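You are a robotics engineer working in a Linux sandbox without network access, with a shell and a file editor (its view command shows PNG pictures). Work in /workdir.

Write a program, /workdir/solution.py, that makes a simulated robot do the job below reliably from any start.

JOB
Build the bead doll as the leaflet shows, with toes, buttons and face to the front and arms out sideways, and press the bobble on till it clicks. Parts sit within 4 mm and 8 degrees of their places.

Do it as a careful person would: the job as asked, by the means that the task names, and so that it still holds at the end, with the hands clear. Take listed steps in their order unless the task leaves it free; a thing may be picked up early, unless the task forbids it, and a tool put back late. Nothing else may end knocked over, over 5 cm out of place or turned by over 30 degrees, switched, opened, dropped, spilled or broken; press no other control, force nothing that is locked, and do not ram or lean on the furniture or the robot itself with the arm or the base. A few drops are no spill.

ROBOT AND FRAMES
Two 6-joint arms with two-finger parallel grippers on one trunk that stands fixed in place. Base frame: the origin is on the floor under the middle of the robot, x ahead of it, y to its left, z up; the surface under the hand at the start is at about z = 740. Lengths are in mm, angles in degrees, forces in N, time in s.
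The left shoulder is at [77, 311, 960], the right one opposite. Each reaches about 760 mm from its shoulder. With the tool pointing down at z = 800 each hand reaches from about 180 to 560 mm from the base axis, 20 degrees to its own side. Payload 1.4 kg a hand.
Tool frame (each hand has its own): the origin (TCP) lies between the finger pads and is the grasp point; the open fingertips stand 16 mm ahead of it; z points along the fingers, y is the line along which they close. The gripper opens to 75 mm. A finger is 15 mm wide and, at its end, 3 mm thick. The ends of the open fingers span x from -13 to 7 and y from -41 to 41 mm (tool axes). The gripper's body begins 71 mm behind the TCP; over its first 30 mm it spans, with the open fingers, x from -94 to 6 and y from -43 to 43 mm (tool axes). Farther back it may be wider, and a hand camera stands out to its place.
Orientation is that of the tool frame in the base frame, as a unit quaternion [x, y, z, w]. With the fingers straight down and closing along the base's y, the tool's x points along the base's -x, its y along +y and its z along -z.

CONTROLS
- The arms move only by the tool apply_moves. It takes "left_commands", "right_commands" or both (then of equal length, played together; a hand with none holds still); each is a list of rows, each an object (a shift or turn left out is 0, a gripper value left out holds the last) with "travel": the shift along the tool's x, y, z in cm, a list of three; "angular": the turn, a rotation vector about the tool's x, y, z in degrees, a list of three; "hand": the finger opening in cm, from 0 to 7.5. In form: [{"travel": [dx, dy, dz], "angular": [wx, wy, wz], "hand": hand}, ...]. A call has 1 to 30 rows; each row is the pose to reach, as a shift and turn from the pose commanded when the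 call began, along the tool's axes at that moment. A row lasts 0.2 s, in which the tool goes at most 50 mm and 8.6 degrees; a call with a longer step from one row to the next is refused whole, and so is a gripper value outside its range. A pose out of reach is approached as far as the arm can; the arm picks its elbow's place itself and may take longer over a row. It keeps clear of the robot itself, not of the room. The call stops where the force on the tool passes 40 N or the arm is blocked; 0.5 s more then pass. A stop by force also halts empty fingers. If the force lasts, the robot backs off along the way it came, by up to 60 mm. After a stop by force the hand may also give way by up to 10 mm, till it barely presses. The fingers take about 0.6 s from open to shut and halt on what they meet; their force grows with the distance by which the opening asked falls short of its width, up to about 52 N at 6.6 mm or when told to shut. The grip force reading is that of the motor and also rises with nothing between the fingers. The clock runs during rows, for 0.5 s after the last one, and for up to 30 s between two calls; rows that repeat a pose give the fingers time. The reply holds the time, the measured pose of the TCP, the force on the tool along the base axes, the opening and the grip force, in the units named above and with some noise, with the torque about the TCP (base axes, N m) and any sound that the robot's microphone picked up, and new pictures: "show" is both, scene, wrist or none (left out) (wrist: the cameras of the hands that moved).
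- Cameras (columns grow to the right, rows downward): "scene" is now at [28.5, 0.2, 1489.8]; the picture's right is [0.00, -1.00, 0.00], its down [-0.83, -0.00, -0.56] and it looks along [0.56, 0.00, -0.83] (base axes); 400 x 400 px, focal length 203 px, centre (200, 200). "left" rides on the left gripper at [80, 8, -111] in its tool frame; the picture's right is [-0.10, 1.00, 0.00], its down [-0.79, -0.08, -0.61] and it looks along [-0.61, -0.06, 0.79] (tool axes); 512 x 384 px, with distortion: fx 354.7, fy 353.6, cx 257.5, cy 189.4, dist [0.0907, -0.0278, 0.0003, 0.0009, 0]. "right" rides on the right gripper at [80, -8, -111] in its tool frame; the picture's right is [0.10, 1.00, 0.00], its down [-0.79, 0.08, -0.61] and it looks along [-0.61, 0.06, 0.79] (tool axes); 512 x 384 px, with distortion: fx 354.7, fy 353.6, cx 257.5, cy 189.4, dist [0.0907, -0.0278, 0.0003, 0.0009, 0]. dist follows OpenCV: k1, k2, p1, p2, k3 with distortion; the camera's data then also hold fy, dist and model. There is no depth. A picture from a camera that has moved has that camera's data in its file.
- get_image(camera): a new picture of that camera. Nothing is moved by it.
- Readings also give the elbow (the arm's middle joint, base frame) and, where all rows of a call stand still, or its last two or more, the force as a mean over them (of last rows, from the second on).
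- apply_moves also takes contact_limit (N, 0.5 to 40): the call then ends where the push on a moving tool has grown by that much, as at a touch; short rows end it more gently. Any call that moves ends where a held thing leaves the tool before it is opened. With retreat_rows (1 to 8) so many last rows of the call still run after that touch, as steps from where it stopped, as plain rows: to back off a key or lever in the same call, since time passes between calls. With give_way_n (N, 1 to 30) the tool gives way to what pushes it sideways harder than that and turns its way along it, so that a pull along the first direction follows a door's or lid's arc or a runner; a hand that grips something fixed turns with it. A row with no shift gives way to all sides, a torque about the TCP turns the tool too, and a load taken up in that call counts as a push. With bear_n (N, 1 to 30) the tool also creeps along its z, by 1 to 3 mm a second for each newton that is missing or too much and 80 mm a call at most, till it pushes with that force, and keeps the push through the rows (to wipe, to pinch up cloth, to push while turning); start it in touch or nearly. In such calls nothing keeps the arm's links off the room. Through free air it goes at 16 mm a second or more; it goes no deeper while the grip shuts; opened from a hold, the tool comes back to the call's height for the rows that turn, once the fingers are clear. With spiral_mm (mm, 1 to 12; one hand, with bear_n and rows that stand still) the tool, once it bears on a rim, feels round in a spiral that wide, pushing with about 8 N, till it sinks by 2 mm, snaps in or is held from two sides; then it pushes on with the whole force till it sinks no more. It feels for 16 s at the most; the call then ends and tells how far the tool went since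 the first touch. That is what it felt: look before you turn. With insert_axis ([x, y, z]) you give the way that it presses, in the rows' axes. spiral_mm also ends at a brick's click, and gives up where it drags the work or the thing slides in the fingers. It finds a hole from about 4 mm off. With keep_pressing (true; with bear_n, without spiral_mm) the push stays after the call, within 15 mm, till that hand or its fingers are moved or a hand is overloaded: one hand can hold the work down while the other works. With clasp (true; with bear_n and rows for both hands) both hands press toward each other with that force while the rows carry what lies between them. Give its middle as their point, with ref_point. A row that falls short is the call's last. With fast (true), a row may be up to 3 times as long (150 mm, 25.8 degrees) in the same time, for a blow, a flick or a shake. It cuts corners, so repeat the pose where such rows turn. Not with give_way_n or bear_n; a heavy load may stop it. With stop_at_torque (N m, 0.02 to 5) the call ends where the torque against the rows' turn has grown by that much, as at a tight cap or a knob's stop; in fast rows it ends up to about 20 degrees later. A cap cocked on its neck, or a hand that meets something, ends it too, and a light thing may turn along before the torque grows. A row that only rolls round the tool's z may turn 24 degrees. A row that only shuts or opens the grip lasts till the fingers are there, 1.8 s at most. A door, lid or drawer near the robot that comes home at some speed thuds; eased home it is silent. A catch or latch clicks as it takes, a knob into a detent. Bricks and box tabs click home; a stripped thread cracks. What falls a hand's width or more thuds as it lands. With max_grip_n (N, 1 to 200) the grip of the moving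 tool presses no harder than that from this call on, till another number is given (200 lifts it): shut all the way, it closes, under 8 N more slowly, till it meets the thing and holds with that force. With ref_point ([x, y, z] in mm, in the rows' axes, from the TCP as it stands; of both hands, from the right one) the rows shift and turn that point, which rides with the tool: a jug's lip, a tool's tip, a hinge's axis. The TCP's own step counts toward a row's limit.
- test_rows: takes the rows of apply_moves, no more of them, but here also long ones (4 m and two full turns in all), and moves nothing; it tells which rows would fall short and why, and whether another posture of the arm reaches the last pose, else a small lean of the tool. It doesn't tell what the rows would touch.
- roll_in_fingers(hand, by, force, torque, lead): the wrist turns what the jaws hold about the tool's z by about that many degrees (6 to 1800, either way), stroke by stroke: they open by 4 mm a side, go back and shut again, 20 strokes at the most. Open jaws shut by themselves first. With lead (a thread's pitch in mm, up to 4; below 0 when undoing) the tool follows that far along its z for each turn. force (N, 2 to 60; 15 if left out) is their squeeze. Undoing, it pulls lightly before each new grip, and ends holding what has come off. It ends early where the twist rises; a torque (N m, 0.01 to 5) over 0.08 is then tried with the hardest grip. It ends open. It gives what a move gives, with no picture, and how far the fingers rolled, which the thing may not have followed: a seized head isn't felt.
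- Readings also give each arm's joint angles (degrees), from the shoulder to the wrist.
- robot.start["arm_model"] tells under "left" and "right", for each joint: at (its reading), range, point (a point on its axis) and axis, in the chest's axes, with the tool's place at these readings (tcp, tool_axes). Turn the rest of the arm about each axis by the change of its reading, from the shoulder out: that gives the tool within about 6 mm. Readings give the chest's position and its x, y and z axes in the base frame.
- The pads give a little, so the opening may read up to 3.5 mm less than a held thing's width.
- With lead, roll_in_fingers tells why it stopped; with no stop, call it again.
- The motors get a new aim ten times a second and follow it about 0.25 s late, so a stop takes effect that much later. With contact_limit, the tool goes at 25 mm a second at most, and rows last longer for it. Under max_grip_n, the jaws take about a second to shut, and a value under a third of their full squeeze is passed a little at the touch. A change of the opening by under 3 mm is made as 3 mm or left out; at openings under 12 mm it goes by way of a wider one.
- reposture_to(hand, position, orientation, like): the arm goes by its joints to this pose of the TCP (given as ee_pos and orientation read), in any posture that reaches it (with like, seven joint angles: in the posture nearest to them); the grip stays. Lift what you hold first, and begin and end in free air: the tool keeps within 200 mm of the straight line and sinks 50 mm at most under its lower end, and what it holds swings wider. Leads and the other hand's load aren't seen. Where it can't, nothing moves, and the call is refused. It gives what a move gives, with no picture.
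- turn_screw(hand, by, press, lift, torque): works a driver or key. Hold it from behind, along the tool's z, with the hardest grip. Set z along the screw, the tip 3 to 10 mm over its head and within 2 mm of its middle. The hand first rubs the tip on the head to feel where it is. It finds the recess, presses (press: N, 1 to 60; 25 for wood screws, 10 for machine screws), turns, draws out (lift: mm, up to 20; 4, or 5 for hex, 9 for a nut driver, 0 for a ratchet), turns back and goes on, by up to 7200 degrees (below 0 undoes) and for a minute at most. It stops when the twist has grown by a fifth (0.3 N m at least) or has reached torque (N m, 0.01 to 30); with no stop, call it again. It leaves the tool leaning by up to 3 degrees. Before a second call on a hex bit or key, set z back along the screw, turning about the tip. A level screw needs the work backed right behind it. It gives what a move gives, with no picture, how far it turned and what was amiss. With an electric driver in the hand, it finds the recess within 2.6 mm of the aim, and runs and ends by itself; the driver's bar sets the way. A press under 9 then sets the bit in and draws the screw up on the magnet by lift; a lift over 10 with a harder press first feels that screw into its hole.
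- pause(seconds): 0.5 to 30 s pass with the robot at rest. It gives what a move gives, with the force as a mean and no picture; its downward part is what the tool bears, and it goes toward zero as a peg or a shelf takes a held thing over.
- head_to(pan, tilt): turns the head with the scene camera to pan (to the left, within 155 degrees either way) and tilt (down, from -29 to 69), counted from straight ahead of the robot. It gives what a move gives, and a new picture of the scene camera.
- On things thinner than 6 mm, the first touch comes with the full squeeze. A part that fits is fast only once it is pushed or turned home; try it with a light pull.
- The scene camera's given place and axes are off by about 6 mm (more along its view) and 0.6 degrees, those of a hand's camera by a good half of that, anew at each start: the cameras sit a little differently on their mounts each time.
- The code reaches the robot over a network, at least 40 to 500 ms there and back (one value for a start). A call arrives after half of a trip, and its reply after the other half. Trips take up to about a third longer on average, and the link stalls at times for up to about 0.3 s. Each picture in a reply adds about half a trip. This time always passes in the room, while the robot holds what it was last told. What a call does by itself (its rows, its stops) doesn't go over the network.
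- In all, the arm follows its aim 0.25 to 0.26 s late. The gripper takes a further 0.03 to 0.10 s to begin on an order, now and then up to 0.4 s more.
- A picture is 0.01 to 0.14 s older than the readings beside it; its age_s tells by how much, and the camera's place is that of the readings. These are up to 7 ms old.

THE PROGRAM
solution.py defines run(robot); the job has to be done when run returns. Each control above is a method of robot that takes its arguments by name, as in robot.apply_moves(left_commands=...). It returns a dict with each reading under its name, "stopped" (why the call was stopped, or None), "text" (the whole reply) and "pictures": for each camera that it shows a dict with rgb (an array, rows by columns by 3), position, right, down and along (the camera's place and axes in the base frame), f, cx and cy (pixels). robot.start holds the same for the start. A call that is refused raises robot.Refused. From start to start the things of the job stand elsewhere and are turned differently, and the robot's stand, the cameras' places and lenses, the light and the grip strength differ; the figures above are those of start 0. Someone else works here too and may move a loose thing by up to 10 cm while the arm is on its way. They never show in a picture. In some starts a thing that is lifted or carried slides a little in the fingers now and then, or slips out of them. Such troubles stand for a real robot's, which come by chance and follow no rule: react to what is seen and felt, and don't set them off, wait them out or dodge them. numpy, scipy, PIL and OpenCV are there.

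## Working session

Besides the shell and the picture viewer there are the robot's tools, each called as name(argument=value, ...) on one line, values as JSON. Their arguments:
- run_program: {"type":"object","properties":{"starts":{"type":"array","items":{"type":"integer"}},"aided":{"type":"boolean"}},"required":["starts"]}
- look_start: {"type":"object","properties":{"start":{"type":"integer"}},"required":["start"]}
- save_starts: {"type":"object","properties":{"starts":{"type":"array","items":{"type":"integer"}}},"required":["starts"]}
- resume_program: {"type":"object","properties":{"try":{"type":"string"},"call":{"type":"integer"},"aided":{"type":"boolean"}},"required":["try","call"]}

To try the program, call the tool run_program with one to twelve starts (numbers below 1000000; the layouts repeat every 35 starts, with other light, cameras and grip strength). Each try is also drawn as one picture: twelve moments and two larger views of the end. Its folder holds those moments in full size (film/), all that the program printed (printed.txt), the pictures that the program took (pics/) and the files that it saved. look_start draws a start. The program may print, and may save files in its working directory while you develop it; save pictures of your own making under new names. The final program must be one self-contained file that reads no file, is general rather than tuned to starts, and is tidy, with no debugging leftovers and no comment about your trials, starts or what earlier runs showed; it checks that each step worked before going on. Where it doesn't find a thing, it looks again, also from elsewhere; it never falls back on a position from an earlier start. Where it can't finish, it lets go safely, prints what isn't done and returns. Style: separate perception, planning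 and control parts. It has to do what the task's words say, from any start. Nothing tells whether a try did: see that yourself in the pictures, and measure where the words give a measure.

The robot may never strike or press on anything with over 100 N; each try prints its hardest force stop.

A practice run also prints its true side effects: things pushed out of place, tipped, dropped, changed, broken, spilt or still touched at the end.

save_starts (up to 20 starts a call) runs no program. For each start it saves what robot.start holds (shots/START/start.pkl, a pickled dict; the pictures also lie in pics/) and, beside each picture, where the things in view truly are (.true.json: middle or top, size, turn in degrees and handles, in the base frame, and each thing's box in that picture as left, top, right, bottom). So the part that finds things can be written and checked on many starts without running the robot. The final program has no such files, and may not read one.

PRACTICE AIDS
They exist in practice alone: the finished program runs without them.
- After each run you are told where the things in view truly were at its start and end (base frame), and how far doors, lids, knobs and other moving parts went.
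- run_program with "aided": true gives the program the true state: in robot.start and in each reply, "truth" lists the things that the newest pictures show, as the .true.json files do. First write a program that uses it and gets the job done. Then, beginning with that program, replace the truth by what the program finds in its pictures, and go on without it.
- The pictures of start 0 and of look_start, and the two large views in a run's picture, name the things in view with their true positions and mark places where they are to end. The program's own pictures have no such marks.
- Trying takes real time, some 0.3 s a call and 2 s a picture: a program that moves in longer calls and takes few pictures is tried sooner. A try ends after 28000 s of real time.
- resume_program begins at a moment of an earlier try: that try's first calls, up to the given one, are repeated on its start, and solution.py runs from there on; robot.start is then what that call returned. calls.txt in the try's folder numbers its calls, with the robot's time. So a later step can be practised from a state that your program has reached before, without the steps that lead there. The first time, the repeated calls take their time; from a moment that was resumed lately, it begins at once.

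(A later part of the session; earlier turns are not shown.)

View /workdir/w/a.png

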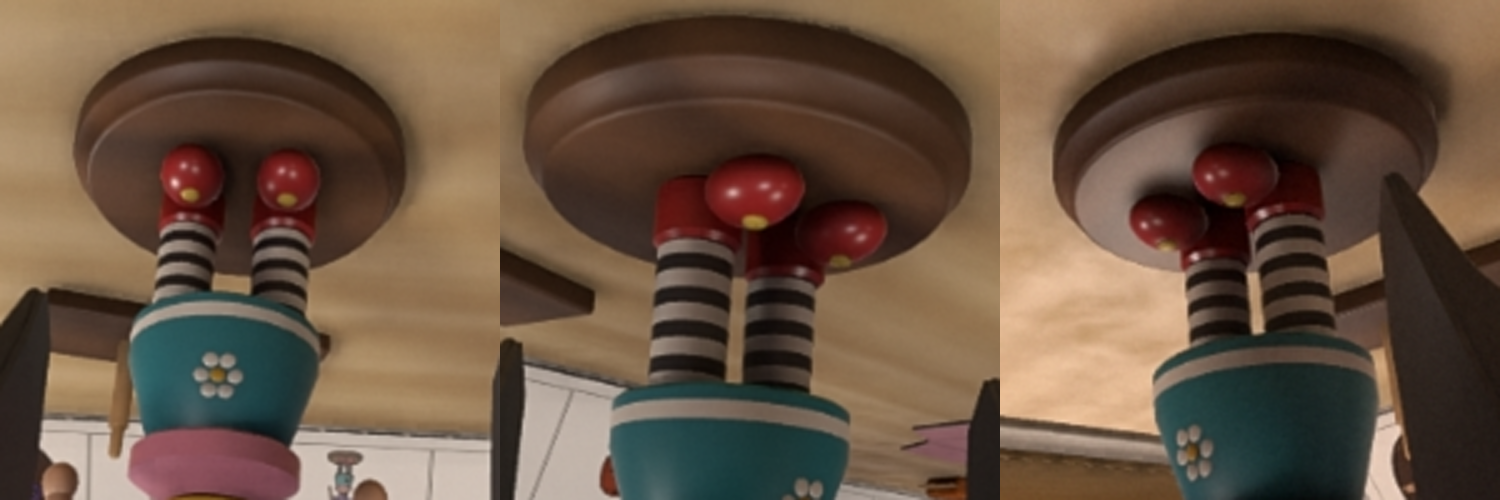

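View /workdir/w/b.png

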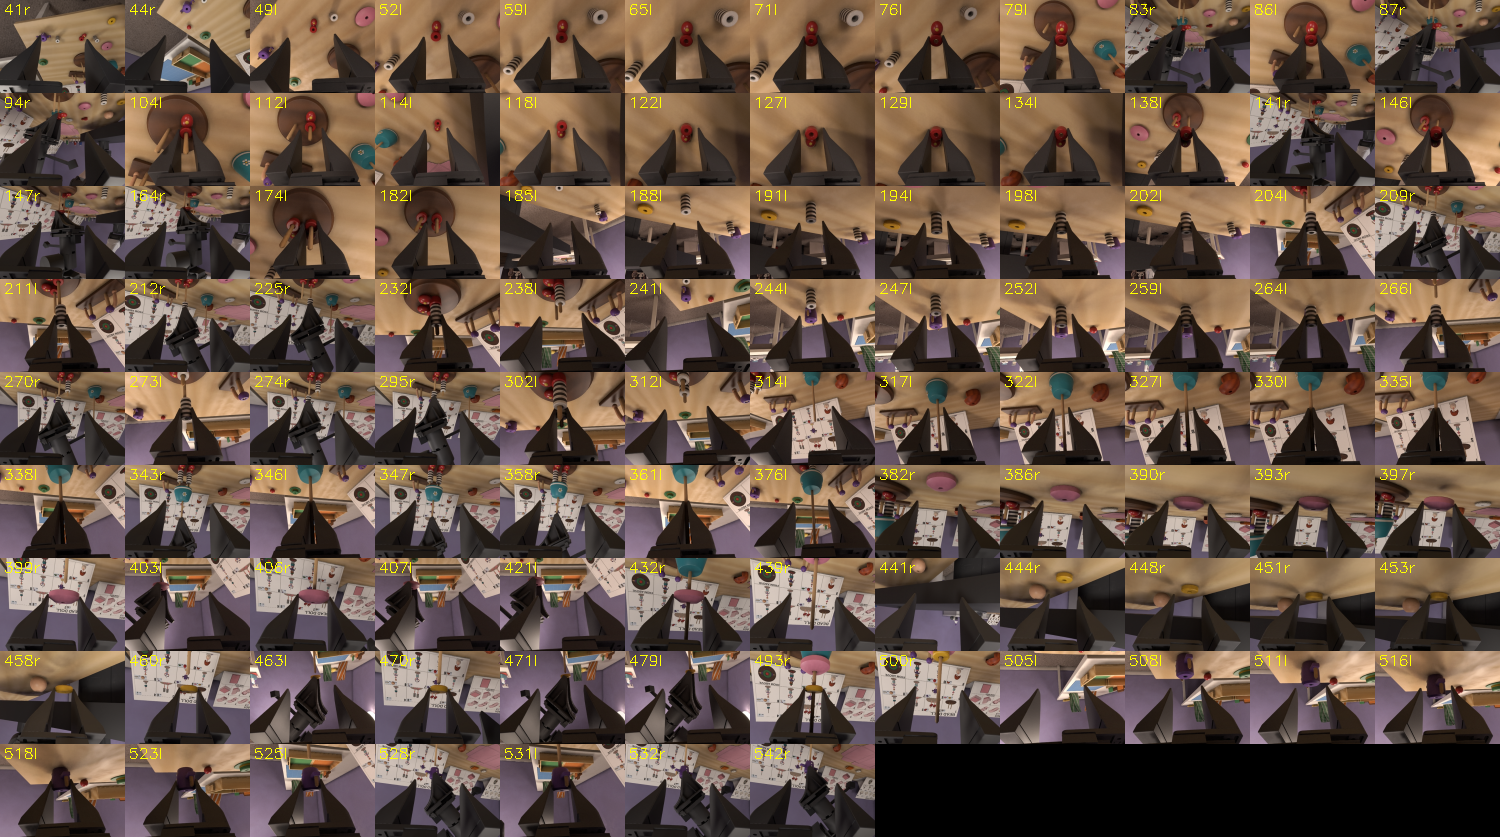

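run_program(starts=[245,316,247,248,249,250,251,253,254,255,256,277])

```text
start 245: the program ran to its end; ended at 2436 s after 1178 calls; force stops 0; side effects: none; picture: runs/045_start245/film.png
truly, at the start (base frame, mm): doll plinth middle [508.0, 14.0, 783.0], turned -86.0 degrees; doll shoe middle [478.0, 336.0, 747.0], turned -161.0 degrees; striped doll stocking middle [338.0, -204.0, 758.0], turned -163.0 degrees; doll shoe middle [487.0, 186.0, 747.0], turned -176.0 degrees; doll skirt middle [419.0, 223.0, 827.0], turned -131.0 degrees; doll flounce middle [461.0, -139.0, 747.0], turned 150.0 degrees; doll sash middle [525.0, 303.0, 744.0], turned 126.0 degrees; doll bodice middle [314.0, 17.0, 758.0], turned 44.0 degrees; doll arm middle [580.0, -97.0, 780.0], turned -130.0 degrees; doll arm middle [623.0, -46.0, 780.0], turned 50.0 degrees; doll ruff middle [371.0, 103.0, 744.0], turned 137.0 degrees; doll head middle [450.0, 138.0, 756.0], turned 136.0 degrees; doll wig middle [569.0, 135.0, 757.0], turned -118.0 degrees; doll hat middle [553.0, -197.0, 748.0], turned -103.0 degrees; hat bobble middle [409.0, -55.0, 749.0], turned -104.0 degrees; arm rest middle [602.0, -71.0, 773.0], turned -130.0 degrees
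truly, at the end (base frame, mm): doll plinth middle [508.0, 14.0, 783.0], turned -87.0 degrees; doll skirt middle [508.0, 15.0, 894.0], turned -86.0 degrees; doll flounce middle [508.0, 15.0, 854.0], turned 174.0 degrees; doll sash middle [508.0, 15.0, 866.0], turned 71.0 degrees; doll bodice middle [508.0, 15.0, 888.0], turned -91.0 degrees; doll arm middle [508.0, -18.0, 879.0], turned -87.0 degrees; doll arm middle [508.0, 49.0, 879.0], turned 89.0 degrees; doll ruff middle [508.0, 14.0, 910.0], turned 155.0 degrees; doll head middle [508.0, 14.0, 931.0], turned -86.0 degrees; doll wig middle [509.0, 15.0, 937.0], turned -87.0 degrees; doll hat middle [508.0, 15.0, 962.0], turned -69.0 degrees; hat bobble middle [508.0, 15.0, 981.0], turned -92.0 degrees
truly, parts that move: pink kit box right lid wing turns from 90 (shut) to 0 (open) degrees: 0 at the start, 0 to 0 on the way, 0 at the end; pink kit box lid flap turns from 90 (shut) to 0 (open) degrees: 0 at the start, 0 to 0 on the way, 0 at the end; pink kit box lid turns from 90 (shut) to 0 (open) degrees: 0 at the start, 0 to 0 on the way, 0 at the end; pink kit box right back ear turns from 90 (shut) to 0 (open) degrees: 0 at the start, 0 to 0 on the way, 0 at the end; pink kit box back wall turns from 90 (shut) to 0 (open) degrees: -0 at the start, -0 to -0 on the way, -0 at the end
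The doll is built and the bobble has clicked.

start 316: the program ran to its end; ended at 2039 s after 1136 calls; force stops 0; side effects: none; picture: runs/045_start316/film.png
truly, at the start (base frame, mm): doll plinth middle [504.0, 31.0, 783.0], turned -101.0 degrees; doll shoe middle [313.0, -101.0, 747.0], turned -42.0 degrees; striped doll stocking middle [269.0, -127.0, 758.0], turned -121.0 degrees; doll shoe middle [376.0, -37.0, 747.0], turned -99.0 degrees; striped doll stocking middle [411.0, 95.0, 758.0], turned -59.0 degrees; doll skirt middle [570.0, 158.0, 827.0], turned 20.0 degrees; doll flounce middle [549.0, -112.0, 747.0], turned -99.0 degrees; doll sash middle [360.0, 63.0, 744.0], turned -166.0 degrees; doll bodice middle [400.0, -208.0, 758.0], turned -180.0 degrees; doll arm middle [554.0, -109.0, 762.0], turned -32.0 degrees; doll arm middle [653.0, 1.0, 780.0], turned 92.0 degrees; doll ruff middle [355.0, 148.0, 744.0], turned 58.0 degrees; doll head middle [422.0, 192.0, 756.0], turned -77.0 degrees; doll wig middle [456.0, 347.0, 757.0], turned 15.0 degrees; doll hat middle [425.0, -115.0, 748.0], turned 45.0 degrees; hat bobble middle [356.0, -125.0, 749.0], turned 129.0 degrees
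truly, at the end (base frame, mm): doll plinth middle [504.0, 31.0, 783.0], turned -101.0 degrees; doll shoe middle [498.0, 48.0, 763.0], turned -100.0 degrees; striped doll stocking middle [502.0, 16.0, 789.0], turned -169.0 degrees; doll shoe middle [492.0, 18.0, 763.0], turned -101.0 degrees; striped doll stocking middle [507.0, 46.0, 789.0], turned -100.0 degrees; doll skirt middle [504.0, 31.0, 894.0], turned 79.0 degrees; doll flounce middle [504.0, 32.0, 854.0], turned -109.0 degrees; doll sash middle [504.0, 32.0, 866.0], turned -97.0 degrees; doll bodice middle [505.0, 32.0, 888.0], turned -100.0 degrees; doll arm middle [499.0, -1.0, 879.0], turned -98.0 degrees; doll arm middle [511.0, 65.0, 879.0], turned 78.0 degrees; doll ruff middle [504.0, 31.0, 910.0], turned 37.0 degrees; doll head middle [504.0, 31.0, 931.0], turned -102.0 degrees; doll wig middle [504.0, 31.0, 937.0], turned -102.0 degrees; doll hat middle [504.0, 32.0, 962.0], turned 106.0 degrees; hat bobble middle [504.0, 31.0, 981.0], turned 171.0 degrees
truly, parts that move: pink kit box right lid wing turns from 90 (shut) to 0 (open) degrees: 0 at the start, 0 to 0 on the way, 0 at the end; pink kit box lid flap turns from 90 (shut) to 0 (open) degrees: 0 at the start, 0 to 0 on the way, 0 at the end; pink kit box lid turns from 90 (shut) to 0 (open) degrees: 0 at the start, 0 to 0 on the way, 0 at the end; pink kit box right back ear turns from 90 (shut) to 0 (open) degrees: 0 at the start, 0 to 0 on the way, 0 at the end
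The doll is built and the bobble has clicked.

start 247: the program ran to its end; ended at 2085 s after 1006 calls; force stops 0; side effects: none; picture: runs/045_start247/film.png
truly, at the start (base frame, mm): doll plinth middle [393.0, 132.0, 783.0], turned -52.0 degrees; doll shoe middle [260.0, 210.0, 747.0], turned 96.0 degrees; striped doll stocking middle [404.0, 18.0, 758.0], turned -176.0 degrees; doll shoe middle [315.0, 8.0, 747.0], turned -67.0 degrees; striped doll stocking middle [285.0, -63.0, 758.0], turned 108.0 degrees; doll skirt middle [349.0, 289.0, 827.0], turned 76.0 degrees; doll flounce middle [516.0, 67.0, 747.0], turned -88.0 degrees; doll sash middle [411.0, 394.0, 744.0], turned 23.0 degrees; doll bodice middle [323.0, -121.0, 758.0], turned -153.0 degrees; doll arm middle [591.0, 154.0, 780.0], turned -20.0 degrees; doll arm middle [528.0, 177.0, 780.0], turned 160.0 degrees; doll ruff middle [336.0, 383.0, 744.0], turned -133.0 degrees; doll head middle [238.0, 98.0, 756.0], turned 25.0 degrees; doll wig middle [185.0, 253.0, 757.0], turned 79.0 degrees; doll hat middle [451.0, -134.0, 748.0], turned -143.0 degrees; hat bobble middle [388.0, -47.0, 749.0], turned 148.0 degrees
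truly, at the end (base frame, mm): doll plinth middle [393.0, 132.0, 783.0], turned -52.0 degrees; doll skirt middle [393.0, 132.0, 894.0], turned 129.0 degrees; doll flounce middle [393.0, 133.0, 854.0], turned -171.0 degrees; doll sash middle [393.0, 133.0, 866.0], turned -109.0 degrees; doll bodice middle [394.0, 132.0, 888.0], turned -53.0 degrees; doll arm middle [374.0, 159.0, 879.0], turned 127.0 degrees; doll ruff middle [393.0, 133.0, 910.0], turned 105.0 degrees; doll head middle [393.0, 132.0, 931.0], turned -52.0 degrees; doll wig middle [394.0, 133.0, 937.0], turned -52.0 degrees; doll hat middle [393.0, 132.0, 962.0], turned -74.0 degrees; hat bobble middle [393.0, 132.0, 981.0], turned 107.0 degrees; pink kit box right lid wing middle [189.0, 493.0, 741.0], turned to 0.0 degrees (shut 90.0, open 0.0); pink kit box lid flap middle [313.0, 475.0, 741.0], turned to 0.0 degrees (shut 90.0, open 0.0); pink kit box lid middle [260.0, 548.0, 741.0], turned to 0.0 degrees (shut 90.0, open 0.0); pink kit box back wall middle [204.0, 625.0, 741.0], turned to -0.0 degrees (shut 90.0, open 0.0); pink kit box left lid wing middle [335.0, 599.0, 741.0], turned to 0.0 degrees (shut 90.0, open 0.0)
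truly, parts that move: pink kit box lid flap turns from 90 (shut) to 0 (open) degrees: 0 at the start, 0 to 0 on the way, 0 at the end; pink kit box right lid wing turns from 90 (shut) to 0 (open) degrees: 0 at the start, 0 to 0 on the way, 0 at the end; pink kit box lid turns from 90 (shut) to 0 (open) degrees: 0 at the start, 0 to 0 on the way, 0 at the end; pink kit box right back ear turns from 90 (shut) to 0 (open) degrees: 0 at the start, 0 to 0 on the way, 0 at the end; pink kit box back wall turns from 90 (shut) to 0 (open) degrees: -0 at the start, -0 to -0 on the way, -0 at the end; pink kit box right side turns from 90 (shut) to 0 (open) degrees: -0 at the start, -0 to -0 on the way, -0 at the end; pink kit box left lid wing turns from 90 (shut) to 0 (open) degrees: 0 at the start, 0 to 0 on the way, 0 at the end
The doll is built and the bobble has clicked.

start 248: the program ran to its end; ended at 2298 s after 1138 calls; force stops 0; side effects: none; picture: runs/045_start248/film.png
truly, at the start (base frame, mm): doll plinth middle [516.0, 79.0, 783.0], turned -100.0 degrees; doll shoe middle [627.0, 149.0, 747.0], turned -98.0 degrees; striped doll stocking middle [607.0, 206.0, 758.0], turned -151.0 degrees; doll shoe middle [373.0, 51.0, 747.0], turned -161.0 degrees; striped doll stocking middle [311.0, 202.0, 758.0], turned 77.0 degrees; doll skirt middle [683.0, 222.0, 827.0], turned -159.0 degrees; doll flounce middle [311.0, -88.0, 747.0], turned -122.0 degrees; doll sash middle [540.0, 255.0, 744.0], turned 93.0 degrees; doll bodice middle [290.0, 24.0, 758.0], turned 52.0 degrees; doll arm middle [634.0, -80.0, 780.0], turned -74.0 degrees; doll arm middle [615.0, -16.0, 780.0], turned 106.0 degrees; doll ruff middle [460.0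, 206.0, 744.0], turned -70.0 degrees; doll head middle [322.0, 106.0, 756.0], turned 61.0 degrees; doll wig middle [511.0, 368.0, 757.0], turned 125.0 degrees; doll hat middle [445.0, -114.0, 748.0], turned -126.0 degrees; hat bobble middle [429.0, -40.0, 749.0], turned 35.0 degrees
truly, at the end (base frame, mm): doll plinth middle [516.0, 79.0, 783.0], turned -100.0 degrees; doll shoe middle [510.0, 96.0, 763.0], turned -97.0 degrees; striped doll stocking middle [519.0, 94.0, 789.0], turned -161.0 degrees; doll shoe middle [505.0, 66.0, 763.0], turned -101.0 degrees; striped doll stocking middle [513.0, 64.0, 789.0], turned 67.0 degrees; doll skirt middle [517.0, 79.0, 894.0], turned -100.0 degrees; doll flounce middle [516.0, 79.0, 854.0], turned -98.0 degrees; doll sash middle [517.0, 79.0, 866.0], turned 105.0 degrees; doll bodice middle [517.0, 79.0, 888.0], turned -97.0 degrees; doll arm middle [512.0, 45.0, 879.0], turned -101.0 degrees; doll arm middle [521.0, 112.0, 879.0], turned 80.0 degrees; doll ruff middle [517.0, 79.0, 910.0], turned -69.0 degrees; doll head middle [516.0, 78.0, 931.0], turned -100.0 degrees; doll wig middle [517.0, 79.0, 937.0], turned -100.0 degrees; doll hat middle [516.0, 79.0, 962.0], turned -53.0 degrees; hat bobble middle [517.0, 79.0, 981.0], turned 101.0 degrees
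truly, parts that move: pink kit box right lid wing turns from 90 (shut) to 0 (open) degrees: 0 at the start, 0 to 0 on the way, 0 at the end; pink kit box lid flap turns from 90 (shut) to 0 (open) degrees: 0 at the start, 0 to 0 on the way, 0 at the end; pink kit box lid turns from 90 (shut) to 0 (open) degrees: 0 at the start, 0 to 0 on the way, 0 at the end; pink kit box left lid wing turns from 90 (shut) to 0 (open) degrees: 0 at the start, 0 to 0 on the way, 0 at the end; pink kit box right back ear turns from 90 (shut) to 0 (open) degrees: 0 at the start, 0 to 0 on the way, 0 at the end; pink kit box back wall turns from 90 (shut) to 0 (open) degrees: -0 at the start, -0 to -0 on the way, -0 at the end; pink kit box left back ear turns from 90 (shut) to 0 (open) degrees: 0 at the start, 0 to 0 on the way, 0 at the end; pink kit box right side turns from 90 (shut) to 0 (open) degrees: -0 at the start, -0 to -0 on the way, -0 at the end
The doll is built and the bobble has clicked.

start 249: the program ran to its end; ended at 3523 s after 1270 calls; force stops 0; side effects: none; picture: runs/045_start249/film.png
truly, at the start (base frame, mm): doll plinth middle [513.0, 76.0, 783.0], turned -54.0 degrees; doll shoe middle [258.0, 67.0, 747.0], turned 79.0 degrees; striped doll stocking middle [364.0, -66.0, 758.0], turned 173.0 degrees; doll shoe middle [449.0, -95.0, 747.0], turned 22.0 degrees; striped doll stocking middle [319.0, 65.0, 758.0], turned 142.0 degrees; doll skirt middle [352.0, 316.0, 827.0], turned -152.0 degrees; doll flounce middle [617.0, 9.0, 747.0], turned -54.0 degrees; doll sash middle [324.0, 228.0, 744.0], turned -156.0 degrees; doll bodice middle [489.0, -226.0, 758.0], turned 85.0 degrees; doll arm middle [604.0, 171.0, 780.0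], turned -29.0 degrees; doll arm middle [546.0, 203.0, 780.0], turned 151.0 degrees; doll ruff middle [356.0, 155.0, 744.0], turned -126.0 degrees; doll head middle [374.0, -11.0, 756.0], turned 4.0 degrees; doll wig middle [477.0, 303.0, 757.0], turned -69.0 degrees; doll hat middle [602.0, -78.0, 748.0], turned -10.0 degrees; hat bobble middle [598.0, -143.0, 749.0], turned 166.0 degrees
truly, at the end (base frame, mm): doll plinth middle [513.0, 76.0, 783.0], turned -54.0 degrees; doll skirt middle [513.0, 76.0, 894.0], turned 125.0 degrees; doll flounce middle [512.0, 76.0, 854.0], turned -47.0 degrees; doll bodice middle [512.0, 76.0, 889.0], turned -55.0 degrees; doll arm middle [549.0, 204.0, 789.0], turned 127.0 degrees; doll ruff middle [356.0, 155.0, 744.0], turned -126.0 degrees; doll head middle [374.0, -11.0, 756.0], turned 4.0 degrees; doll wig middle [477.0, 303.0, 757.0], turned -69.0 degrees; doll hat middle [602.0, -78.0, 748.0], turned -10.0 degrees; hat bobble middle [598.0, -143.0, 749.0], turned 166.0 degrees; pink kit box right back ear middle [223.0, 517.0, 741.0], turned to 0.0 degrees (shut 90.0, open 0.0); pink kit box right lid wing middle [289.0, 443.0, 741.0], turned to 0.0 degrees (shut 90.0, open 0.0); pink kit box lid middle [360.0, 498.0, 741.0], turned to 0.0 degrees (shut 90.0, open 0.0); pink kit box back wall middle [304.0, 575.0, 741.0], turned to -0.0 degrees (shut 90.0, open 0.0); pink kit box right side middle [164.0, 597.0, 741.0], turned to -0.0 degrees (shut 90.0, open 0.0); pink kit box lid flap middle [413.0, 425.0, 741.0], turned to 0.0 degrees (shut 90.0, open 0.0)
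truly, parts that move: pink kit box right lid wing turns from 90 (shut) to 0 (open) degrees: 0 at the start, 0 to 0 on the way, 0 at the end; pink kit box lid turns from 90 (shut) to 0 (open) degrees: 0 at the start, 0 to 0 on the way, 0 at the end; pink kit box lid flap turns from 90 (shut) to 0 (open) degrees: 0 at the start, 0 to 0 on the way, 0 at the end; pink kit box right back ear turns from 90 (shut) to 0 (open) degrees: 0 at the start, 0 to 0 on the way, 0 at the end; pink kit box back wall turns from 90 (shut) to 0 (open) degrees: -0 at the start, -0 to -0 on the way, -0 at the end; pink kit box right side turns from 90 (shut) to 0 (open) degrees: -0 at the start, -0 to -0 on the way, -0 at the end; pink kit box left lid wing turns from 90 (shut) to 0 (open) degrees: 0 at the start, 0 to 0 on the way, 0 at the end; pink kit box left back ear turns from 90 (shut) to 0 (open) degrees: 0 at the start, 0 to 0 on the way, 0 at the end
Giving up: the arm is not as it was.
Not done: arm, ruff, head, wig, hat, bobble.

start 250: the program ran to its end; ended at 4150 s after 2179 calls; force stops 0; side effects: none; picture: runs/045_start250/film.png
truly, at the start (base frame, mm): doll plinth middle [513.0, -40.0, 783.0], turned -57.0 degrees; doll shoe middle [346.0, -48.0, 747.0], turned 10.0 degrees; striped doll stocking middle [395.0, -3.0, 758.0], turned -91.0 degrees; doll shoe middle [368.0, -131.0, 747.0], turned 14.0 degrees; striped doll stocking middle [485.0, 198.0, 758.0], turned 161.0 degrees; doll skirt middle [430.0, 110.0, 827.0], turned 89.0 degrees; doll flounce middle [459.0, -194.0, 747.0], turned -163.0 degrees; doll sash middle [363.0, 111.0, 744.0], turned 1.0 degrees; doll bodice middle [291.0, -15.0, 758.0], turned -86.0 degrees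; doll arm middle [652.0, 19.0, 780.0], turned -52.0 degrees; doll arm middle [610.0, 71.0, 780.0], turned 128.0 degrees; doll ruff middle [252.0, 67.0, 744.0], turned 26.0 degrees; doll head middle [454.0, -273.0, 756.0], turned -90.0 degrees; doll wig middle [419.0, 190.0, 757.0], turned -123.0 degrees; doll hat middle [598.0, -187.0, 748.0], turned -168.0 degrees; hat bobble middle [504.0, -261.0, 749.0], turned 127.0 degrees
truly, at the end (base frame, mm): doll plinth middle [513.0, -40.0, 783.0], turned -57.0 degrees; doll skirt middle [513.0, -39.0, 894.0], turned 123.0 degrees; doll flounce middle [514.0, -40.0, 854.0], turned 159.0 degrees; doll arm middle [532.0, -67.0, 879.0], turned -56.0 degrees; doll ruff middle [514.0, -39.0, 911.0], turned -76.0 degrees; doll head middle [364.0, 73.0, 756.0], turned -1.0 degrees; doll wig middle [419.0, 190.0, 757.0], turned -123.0 degrees; doll hat middle [598.0, -187.0, 748.0], turned -168.0 degrees; hat bobble middle [504.0, -261.0, 749.0], turned 127.0 degrees; pink kit box right back ear middle [223.0, 417.0, 741.0], turned to 0.0 degrees (shut 90.0, open 0.0); pink kit box right side middle [165.0, 497.0, 741.0], turned to -0.0 degrees (shut 90.0, open 0.0); pink kit box back wall middle [305.0, 475.0, 741.0], turned to -0.0 degrees (shut 90.0, open 0.0); pink kit box middle [246.0, 556.0, 741.0], turned -144.0 degrees; pink kit box right lid wing middle [290.0, 343.0, 741.0], turned to 0.0 degrees (shut 90.0, open 0.0); pink kit box lid middle [361.0, 398.0, 741.0], turned to 0.0 degrees (shut 90.0, open 0.0); pink kit box left back ear middle [385.0, 534.0, 741.0], turned to 0.0 degrees (shut 90.0, open 0.0)
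truly, parts that move: pink kit box right back ear turns from 90 (shut) to 0 (open) degrees: 0 at the start, 0 to 0 on the way, 0 at the end; pink kit box right lid wing turns from 90 (shut) to 0 (open) degrees: 0 at the start, 0 to 0 on the way, 0 at the end; pink kit box back wall turns from 90 (shut) to 0 (open) degrees: -0 at the start, -0 to -0 on the way, -0 at the end; pink kit box left lid wing turns from 90 (shut) to 0 (open) degrees: 0 at the start, 0 to 0 on the way, 0 at the end; pink kit box lid turns from 90 (shut) to 0 (open) degrees: 0 at the start, 0 to 0 on the way, 0 at the end; pink kit box lid flap turns from 90 (shut) to 0 (open) degrees: 0 at the start, 0 to 0 on the way, 0 at the end; pink kit box right side turns from 90 (shut) to 0 (open) degrees: -0 at the start, -0 to -0 on the way, -0 at the end; pink kit box right front ear turns from 90 (shut) to 0 (open) degrees: -0 at the start, -0 to -0 on the way, -0 at the end
Not done: head, wig, hat, bobble.

start 251: the program ran to its end; ended at 2279 s after 1186 calls; force stops 0; side effects: none; picture: runs/045_start251/film.png
truly, at the start (base frame, mm): doll plinth middle [463.0, 126.0, 783.0], turned -54.0 degrees; doll shoe middle [253.0, 56.0, 747.0], turned 156.0 degrees; striped doll stocking middle [356.0, 161.0, 758.0], turned -138.0 degrees; doll shoe middle [355.0, 46.0, 747.0], turned -178.0 degrees; striped doll stocking middle [354.0, 117.0, 758.0], turned -163.0 degrees; doll skirt middle [463.0, 325.0, 827.0], turned 178.0 degrees; doll flounce middle [564.0, -45.0, 747.0], turned 52.0 degrees; doll sash middle [377.0, 242.0, 744.0], turned 43.0 degrees; doll bodice middle [381.0, -116.0, 758.0], turned 101.0 degrees; doll arm middle [635.0, 157.0, 780.0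], turned -29.0 degrees; doll arm middle [576.0, 190.0, 780.0], turned 151.0 degrees; doll ruff middle [239.0, 258.0, 744.0], turned -180.0 degrees; doll head middle [204.0, 114.0, 756.0], turned -88.0 degrees; doll wig middle [390.0, 332.0, 757.0], turned -82.0 degrees; doll hat middle [470.0, -139.0, 748.0], turned 123.0 degrees; hat bobble middle [432.0, -22.0, 749.0], turned -158.0 degrees
truly, at the end (base frame, mm): doll plinth middle [463.0, 126.0, 783.0], turned -54.0 degrees; doll skirt middle [463.0, 125.0, 894.0], turned 125.0 degrees; doll flounce middle [463.0, 126.0, 854.0], turned 46.0 degrees; doll sash middle [463.0, 126.0, 866.0], turned 74.0 degrees; doll bodice middle [463.0, 125.0, 888.0], turned -53.0 degrees; doll arm middle [443.0, 153.0, 879.0], turned 122.0 degrees; doll ruff middle [463.0, 125.0, 910.0], turned -139.0 degrees; doll head middle [463.0, 125.0, 931.0], turned -55.0 degrees; doll wig middle [464.0, 125.0, 937.0], turned -55.0 degrees; doll hat middle [463.0, 125.0, 962.0], turned -170.0 degrees; hat bobble middle [463.0, 125.0, 981.0], turned -163.0 degrees; pink kit box right lid wing middle [239.0, 493.0, 741.0], turned to 0.0 degrees (shut 90.0, open 0.0); pink kit box lid middle [310.0, 548.0, 741.0], turned to 0.0 degrees (shut 90.0, open 0.0); pink kit box right back ear middle [173.0, 567.0, 741.0], turned to 0.0 degrees (shut 90.0, open 0.0); pink kit box lid flap middle [363.0, 475.0, 741.0], turned to 0.0 degrees (shut 90.0, open 0.0); pink kit box back wall middle [254.0, 625.0, 741.0], turned to -0.0 degrees (shut 90.0, open 0.0)
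truly, parts that move: pink kit box right lid wing turns from 90 (shut) to 0 (open) degrees: 0 at the start, 0 to 0 on the way, 0 at the end; pink kit box lid flap turns from 90 (shut) to 0 (open) degrees: 0 at the start, 0 to 0 on the way, 0 at the end; pink kit box lid turns from 90 (shut) to 0 (open) degrees: 0 at the start, 0 to 0 on the way, 0 at the end; pink kit box right back ear turns from 90 (shut) to 0 (open) degrees: 0 at the start, 0 to 0 on the way, 0 at the end; pink kit box left lid wing turns from 90 (shut) to 0 (open) degrees: 0 at the start, 0 to 0 on the way, 0 at the end; pink kit box back wall turns from 90 (shut) to 0 (open) degrees: -0 at the start, -0 to -0 on the way, -0 at the end
The doll is built and the bobble has clicked.

start 253: the program ran to its end; ended at 2014 s after 1020 calls; force stops 0; side effects: none; picture: runs/045_start253/film.png
truly, at the start (base frame, mm): doll plinth middle [510.0, 55.0, 783.0], turned -44.0 degrees; doll shoe middle [471.0, -211.0, 747.0], turned 63.0 degrees; doll shoe middle [324.0, -40.0, 747.0], turned -78.0 degrees; striped doll stocking middle [472.0, -161.0, 758.0], turned 55.0 degrees; doll skirt middle [324.0, 289.0, 827.0], turned -144.0 degrees; doll flounce middle [333.0, 103.0, 747.0], turned -172.0 degrees; doll sash middle [436.0, 175.0, 744.0], turned -57.0 degrees; doll bodice middle [402.0, -72.0, 758.0], turned -24.0 degrees; doll arm middle [649.0, 82.0, 780.0], turned -46.0 degrees; doll arm middle [602.0, 131.0, 780.0], turned 134.0 degrees; doll ruff middle [496.0, 381.0, 744.0], turned -1.0 degrees; doll head middle [543.0, -71.0, 756.0], turned 21.0 degrees; doll wig middle [502.0, 296.0, 757.0], turned -81.0 degrees; doll hat middle [655.0, -24.0, 748.0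], turned -64.0 degrees; hat bobble middle [520.0, -174.0, 749.0], turned 3.0 degrees; pink kit box right lid wing middle [289.0, 443.0, 741.0], turned to 0.0 degrees (shut 90.0, open 0.0)
truly, at the end (base frame, mm): doll plinth middle [510.0, 55.0, 783.0], turned -44.0 degrees; doll skirt middle [510.0, 55.0, 894.0], turned 135.0 degrees; doll flounce middle [509.0, 55.0, 854.0], turned -94.0 degrees; doll sash middle [509.0, 55.0, 866.0], turned -101.0 degrees; doll bodice middle [510.0, 54.0, 888.0], turned -46.0 degrees; doll arm middle [487.0, 79.0, 879.0], turned 136.0 degrees; doll ruff middle [510.0, 54.0, 910.0], turned -97.0 degrees; doll head middle [510.0, 55.0, 931.0], turned -45.0 degrees; doll wig middle [511.0, 56.0, 937.0], turned -45.0 degrees; doll hat middle [510.0, 55.0, 962.0], turned -33.0 degrees; hat bobble middle [510.0, 55.0, 981.0], turned 50.0 degrees; pink kit box right back ear middle [223.0, 517.0, 741.0], turned to 0.0 degrees (shut 90.0, open 0.0); pink kit box right lid wing middle [289.0, 443.0, 741.0], turned to 0.0 degrees (shut 90.0, open 0.0); pink kit box back wall middle [304.0, 575.0, 741.0], turned to -0.0 degrees (shut 90.0, open 0.0); pink kit box lid middle [360.0, 498.0, 741.0], turned to 0.0 degrees (shut 90.0, open 0.0); pink kit box right side middle [164.0, 597.0, 741.0], turned to -0.0 degrees (shut 90.0, open 0.0)
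truly, parts that move: pink kit box right lid wing turns from 90 (shut) to 0 (open) degrees: 0 at the start, 0 to 0 on the way, 0 at the end; pink kit box lid turns from 90 (shut) to 0 (open) degrees: 0 at the start, 0 to 0 on the way, 0 at the end; pink kit box lid flap turns from 90 (shut) to 0 (open) degrees: 0 at the start, 0 to 0 on the way, 0 at the end; pink kit box back wall turns from 90 (shut) to 0 (open) degrees: -0 at the start, -0 to -0 on the way, -0 at the end; pink kit box right side turns from 90 (shut) to 0 (open) degrees: -0 at the start, -0 to -0 on the way, -0 at the end; pink kit box right back ear turns from 90 (shut) to 0 (open) degrees: 0 at the start, 0 to 0 on the way, 0 at the end; pink kit box left lid wing turns from 90 (shut) to 0 (open) degrees: 0 at the start, 0 to 0 on the way, 0 at the end; pink kit box left back ear turns from 90 (shut) to 0 (open) degrees: 0 at the start, 0 to 0 on the way, 0 at the end
The doll is built and the bobble has clicked.

start 254: the program ran to its end; ended at 2107 s after 1064 calls; force stops 0; side effects: none; picture: runs/045_start254/film.png
truly, at the start (base frame, mm): doll plinth middle [463.0, 26.0, 783.0], turned -56.0 degrees; doll shoe middle [236.0, 71.0, 747.0], turned 13.0 degrees; striped doll stocking middle [585.0, -117.0, 758.0], turned -108.0 degrees; doll shoe middle [323.0, 46.0, 747.0], turned 66.0 degrees; striped doll stocking middle [264.0, -59.0, 758.0], turned 140.0 degrees; doll skirt middle [445.0, 157.0, 827.0], turned -78.0 degrees; doll flounce middle [510.0, -119.0, 747.0], turned -75.0 degrees; doll sash middle [495.0, 269.0, 744.0], turned -89.0 degrees; doll bodice middle [405.0, -206.0, 758.0], turned 106.0 degrees; doll arm middle [561.0, -50.0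, 748.0], turned -106.0 degrees; doll arm middle [563.0, 114.0, 780.0], turned 125.0 degrees; doll ruff middle [324.0, 174.0, 744.0], turned -156.0 degrees; doll head middle [337.0, -76.0, 756.0], turned 73.0 degrees; doll wig middle [392.0, 261.0, 757.0], turned -69.0 degrees; doll hat middle [444.0, -296.0, 748.0], turned 45.0 degrees; hat bobble middle [514.0, -234.0, 749.0], turned 120.0 degrees
truly, at the end (base frame, mm): doll plinth middle [463.0, 26.0, 783.0], turned -56.0 degrees; doll shoe middle [447.0, 34.0, 763.0], turned -56.0 degrees; doll skirt middle [463.0, 26.0, 894.0], turned -56.0 degrees; doll flounce middle [463.0, 26.0, 854.0], turned -23.0 degrees; doll sash middle [463.0, 26.0, 866.0], turned -164.0 degrees; doll bodice middle [463.0, 26.0, 888.0], turned -56.0 degrees; doll arm middle [444.0, 54.0, 879.0], turned 124.0 degrees; doll ruff middle [463.0, 26.0, 910.0], turned -133.0 degrees; doll head middle [462.0, 26.0, 931.0], turned -56.0 degrees; doll wig middle [463.0, 26.0, 937.0], turned -56.0 degrees; doll hat middle [462.0, 26.0, 962.0], turned 89.0 degrees; hat bobble middle [463.0, 26.0, 981.0], turned -162.0 degrees; pink kit box back wall middle [255.0, 525.0, 741.0], turned to -0.0 degrees (shut 90.0, open 0.0); pink kit box right lid wing middle [240.0, 393.0, 741.0], turned to 0.0 degrees (shut 90.0, open 0.0); pink kit box lid middle [311.0, 448.0, 741.0], turned to 0.0 degrees (shut 90.0, open 0.0); pink kit box middle [196.0, 606.0, 741.0], turned -144.0 degrees
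truly, parts that move: pink kit box right lid wing turns from 90 (shut) to 0 (open) degrees: 0 at the start, 0 to 0 on the way, 0 at the end; pink kit box lid flap turns from 90 (shut) to 0 (open) degrees: 0 at the start, 0 to 0 on the way, 0 at the end; pink kit box right back ear turns from 90 (shut) to 0 (open) degrees: 0 at the start, 0 to 0 on the way, 0 at the end; pink kit box back wall turns from 90 (shut) to 0 (open) degrees: -0 at the start, -0 to -0 on the way, -0 at the end; pink kit box lid turns from 90 (shut) to 0 (open) degrees: 0 at the start, 0 to 0 on the way, 0 at the end
The doll is built and the bobble has clicked.

start 255: the program ran to its end; ended at 1865 s after 1026 calls; force stops 0; side effects: none; picture: runs/045_start255/film.png
truly, at the start (base frame, mm): doll plinth middle [463.0, 26.0, 783.0], turned -54.0 degrees; doll shoe middle [370.0, -127.0, 747.0], turned 120.0 degrees; striped doll stocking middle [444.0, -239.0, 758.0], turned 98.0 degrees; doll shoe middle [266.0, -81.0, 747.0], turned -19.0 degrees; striped doll stocking middle [399.0, -187.0, 758.0], turned 91.0 degrees; doll skirt middle [394.0, 266.0, 827.0], turned -2.0 degrees; doll flounce middle [325.0, 103.0, 747.0], turned -117.0 degrees; doll sash middle [209.0, -3.0, 744.0], turned -29.0 degrees; doll bodice middle [471.0, -173.0, 758.0], turned -144.0 degrees; doll arm middle [578.0, 50.0, 780.0], turned -72.0 degrees; doll arm middle [557.0, 114.0, 780.0], turned 108.0 degrees; doll ruff middle [244.0, 101.0, 744.0], turned 54.0 degrees; doll head middle [307.0, 3.0, 756.0], turned -37.0 degrees; doll wig middle [237.0, 174.0, 757.0], turned 88.0 degrees; doll hat middle [602.0, -77.0, 748.0], turned -71.0 degrees; hat bobble middle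 [558.0, -198.0, 749.0], turned -45.0 degrees
truly, at the end (base frame, mm): doll plinth middle [463.0, 26.0, 783.0], turned -54.0 degrees; doll skirt middle [464.0, 26.0, 894.0], turned -54.0 degrees; doll flounce middle [464.0, 26.0, 854.0], turned -169.0 degrees; doll sash middle [464.0, 26.0, 866.0], turned 137.0 degrees; doll bodice middle [464.0, 26.0, 888.0], turned -54.0 degrees; doll arm middle [445.0, 53.0, 879.0], turned 125.0 degrees; doll ruff middle [464.0, 26.0, 910.0], turned 115.0 degrees; doll head middle [464.0, 26.0, 931.0], turned -54.0 degrees; doll wig middle [464.0, 26.0, 937.0], turned -55.0 degrees; doll hat middle [463.0, 26.0, 962.0], turned -23.0 degrees; hat bobble middle [464.0, 26.0, 981.0], turned 2.0 degrees; pink kit box back wall middle [255.0, 525.0, 741.0], turned to -0.0 degrees (shut 90.0, open 0.0); pink kit box right lid wing middle [240.0, 393.0, 741.0], turned to 0.0 degrees (shut 90.0, open 0.0); pink kit box lid middle [311.0, 448.0, 741.0], turned to 0.0 degrees (shut 90.0, open 0.0); pink kit box middle [196.0, 606.0, 741.0], turned -144.0 degrees; pink kit box left lid wing middle [385.0, 499.0, 741.0], turned to 0.0 degrees (shut 90.0, open 0.0)
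truly, parts that move: pink kit box right lid wing turns from 90 (shut) to 0 (open) degrees: 0 at the start, 0 to 0 on the way, 0 at the end; pink kit box lid turns from 90 (shut) to 0 (open) degrees: 0 at the start, 0 to 0 on the way, 0 at the end; pink kit box lid flap turns from 90 (shut) to 0 (open) degrees: 0 at the start, 0 to 0 on the way, 0 at the end; pink kit box left lid wing turns from 90 (shut) to 0 (open) degrees: 0 at the start, 0 to 0 on the way, 0 at the end; pink kit box back wall turns from 90 (shut) to 0 (open) degrees: -0 at the start, -0 to -0 on the way, -0 at the end; pink kit box right back ear turns from 90 (shut) to 0 (open) degrees: 0 at the start, 0 to 0 on the way, 0 at the end; pink kit box right side turns from 90 (shut) to 0 (open) degrees: -0 at the start, -0 to -0 on the way, -0 at the end
The doll is built and the bobble has clicked.

start 256: the program ran to its end; ended at 2580 s after 1256 calls; force stops 0; side effects: none; picture: runs/045_start256/film.png
truly, at the start (base frame, mm): doll plinth middle [504.0, -7.0, 783.0], turned -98.0 degrees; doll shoe middle [376.0, 146.0, 747.0], turned -179.0 degrees; striped doll stocking middle [401.0, -57.0, 758.0], turned -106.0 degrees; doll shoe middle [347.0, 75.0, 747.0], turned 180.0 degrees; striped doll stocking middle [349.0, -42.0, 758.0], turned 8.0 degrees; doll skirt middle [613.0, 233.0, 827.0], turned -155.0 degrees; doll flounce middle [523.0, -143.0, 747.0], turned -100.0 degrees; doll sash middle [520.0, 302.0, 744.0], turned 53.0 degrees; doll bodice middle [373.0, -111.0, 758.0], turned 109.0 degrees; doll arm middle [659.0, -56.0, 780.0], turned -80.0 degrees; doll arm middle [647.0, 10.0, 780.0], turned 100.0 degrees; doll ruff middle [429.0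, 104.0, 744.0], turned -14.0 degrees; doll head middle [428.0, 216.0, 756.0], turned 136.0 degrees; doll wig middle [536.0, 170.0, 757.0], turned -112.0 degrees; doll hat middle [452.0, -227.0, 748.0], turned -116.0 degrees; hat bobble middle [325.0, -156.0, 749.0], turned -149.0 degrees
truly, at the end (base frame, mm): doll plinth middle [504.0, -7.0, 783.0], turned -98.0 degrees; doll skirt middle [504.0, -7.0, 894.0], turned -98.0 degrees; doll flounce middle [503.0, -7.0, 854.0], turned -117.0 degrees; doll sash middle [504.0, -7.0, 866.0], turned -6.0 degrees; doll bodice middle [504.0, -7.0, 888.0], turned -96.0 degrees; doll arm middle [500.0, -40.0, 879.0], turned -98.0 degrees; doll arm middle [508.0, 26.0, 879.0], turned 78.0 degrees; doll ruff middle [504.0, -7.0, 910.0], turned -26.0 degrees; doll head middle [504.0, -7.0, 931.0], turned -99.0 degrees; doll wig middle [505.0, -7.0, 937.0], turned -100.0 degrees; doll hat middle [504.0, -7.0, 962.0], turned -81.0 degrees; hat bobble middle [504.0, -7.0, 981.0], turned -84.0 degrees
truly, parts that move: pink kit box right lid wing turns from 90 (shut) to 0 (open) degrees: 0 at the start, 0 to 0 on the way, 0 at the end; pink kit box lid flap turns from 90 (shut) to 0 (open) degrees: 0 at the start, 0 to 0 on the way, 0 at the end; pink kit box lid turns from 90 (shut) to 0 (open) degrees: 0 at the start, 0 to 0 on the way, 0 at the end; pink kit box right back ear turns from 90 (shut) to 0 (open) degrees: 0 at the start, 0 to 0 on the way, 0 at the end
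The doll is built and the bobble has clicked.

start 277: the program ran to its end; ended at 2352 s after 1084 calls; force stops 0; side effects: none; picture: runs/045_start277/film.png
truly, at the start (base frame, mm): doll plinth middle [446.0, 164.0, 783.0], turned -53.0 degrees; doll shoe middle [389.0, 284.0, 747.0], turned 102.0 degrees; striped doll stocking middle [261.0, 36.0, 758.0], turned -129.0 degrees; doll shoe middle [331.0, 72.0, 747.0], turned 8.0 degrees; striped doll stocking middle [449.0, 302.0, 758.0], turned 40.0 degrees; doll skirt middle [182.0, 271.0, 827.0], turned 72.0 degrees; doll flounce middle [536.0, 21.0, 747.0], turned -30.0 degrees; doll sash middle [439.0, 373.0, 744.0], turned -95.0 degrees; doll bodice middle [374.0, -134.0, 758.0], turned -167.0 degrees; doll arm middle [601.0, 159.0, 780.0], turned -43.0 degrees; doll arm middle [552.0, 205.0, 780.0], turned 137.0 degrees; doll ruff middle [367.0, 370.0, 744.0], turned -116.0 degrees; doll head middle [321.0, 140.0, 756.0], turned -43.0 degrees; doll wig middle [216.0, 179.0, 757.0], turned 63.0 degrees; doll hat middle [234.0, 102.0, 748.0], turned 179.0 degrees; hat bobble middle [518.0, -102.0, 749.0], turned 180.0 degrees
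truly, at the end (base frame, mm): doll plinth middle [446.0, 164.0, 783.0], turned -53.0 degrees; doll shoe middle [447.0, 146.0, 763.0], turned -53.0 degrees; striped doll stocking middle [436.0, 176.0, 789.0], turned -52.0 degrees; doll shoe middle [429.0, 170.0, 763.0], turned -52.0 degrees; striped doll stocking middle [455.0, 152.0, 789.0], turned -72.0 degrees; doll skirt middle [446.0, 163.0, 894.0], turned -52.0 degrees; doll flounce middle [446.0, 164.0, 854.0], turned -2.0 degrees; doll sash middle [446.0, 163.0, 866.0], turned -158.0 degrees; doll bodice middle [446.0, 164.0, 889.0], turned -51.0 degrees; doll arm middle [425.0, 190.0, 879.0], turned 126.0 degrees; doll ruff middle [445.0, 164.0, 910.0], turned 150.0 degrees; doll head middle [446.0, 163.0, 931.0], turned -50.0 degrees; doll wig middle [446.0, 164.0, 937.0], turned -53.0 degrees; doll hat middle [445.0, 163.0, 962.0], turned -99.0 degrees; hat bobble middle [446.0, 164.0, 981.0], turned -172.0 degrees; pink kit box right lid wing middle [240.0, 493.0, 741.0], turned to 0.0 degrees (shut 90.0, open 0.0)
truly, parts that move: pink kit box right lid wing turns from 90 (shut) to 0 (open) degrees: 0 at the start, 0 to 0 on the way, 0 at the end; pink kit box lid flap turns from 90 (shut) to 0 (open) degrees: 0 at the start, 0 to 0 on the way, 0 at the end; pink kit box lid turns from 90 (shut) to 0 (open) degrees: 0 at the start, 0 to 0 on the way, 0 at the end; pink kit box left lid wing turns from 90 (shut) to 0 (open) degrees: 0 at the start, 0 to 0 on the way, 0 at the end; pink kit box right back ear turns from 90 (shut) to 0 (open) degrees: 0 at the start, 0 to 0 on the way, 0 at the end; pink kit box back wall turns from 90 (shut) to 0 (open) degrees: -0 at the start, -0 to -0 on the way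, -0 at the end; pink kit box right side turns from 90 (shut) to 0 (open) degrees: -0 at the start, -0 to -0 on the way, -0 at the end
The doll is built and the bobble has clicked.
```

```bash
cd /workdir; cmp solution.py w/sol_045.py && echo same_as_045; diff w/sol_042.py w/sol_045.py; ls -d */045_start* 045_start* 2>/dev/null | head -20
```

```text
same_as_045
2694a2695,2700
> 
>         def agreement():
>             fits = hands.look(side).fits
>             return fits[rest].quality if rest in fits else 0.0
> 
>         standing = agreement()
2698c2704
<         hands.look(side)
---
>         swayed = agreement() < standing - 0.2
2701c2707
<         if raised > 3.5 or rest.misses:
---
>         if raised > 2.5 or swayed or rest.misses:
2703c2709
<             self.world.loosen([rest], spread_of(2.0, 0, 0, 3.0))
---
>             self.world.loosen([rest], spread_of(2.0, 0, 0, 5.0))
runs/045_start245
runs/045_start247
runs/045_start248
runs/045_start249
runs/045_start250
runs/045_start251
runs/045_start253
runs/045_start254
runs/045_start255
runs/045_start256
runs/045_start277
runs/045_start316
```

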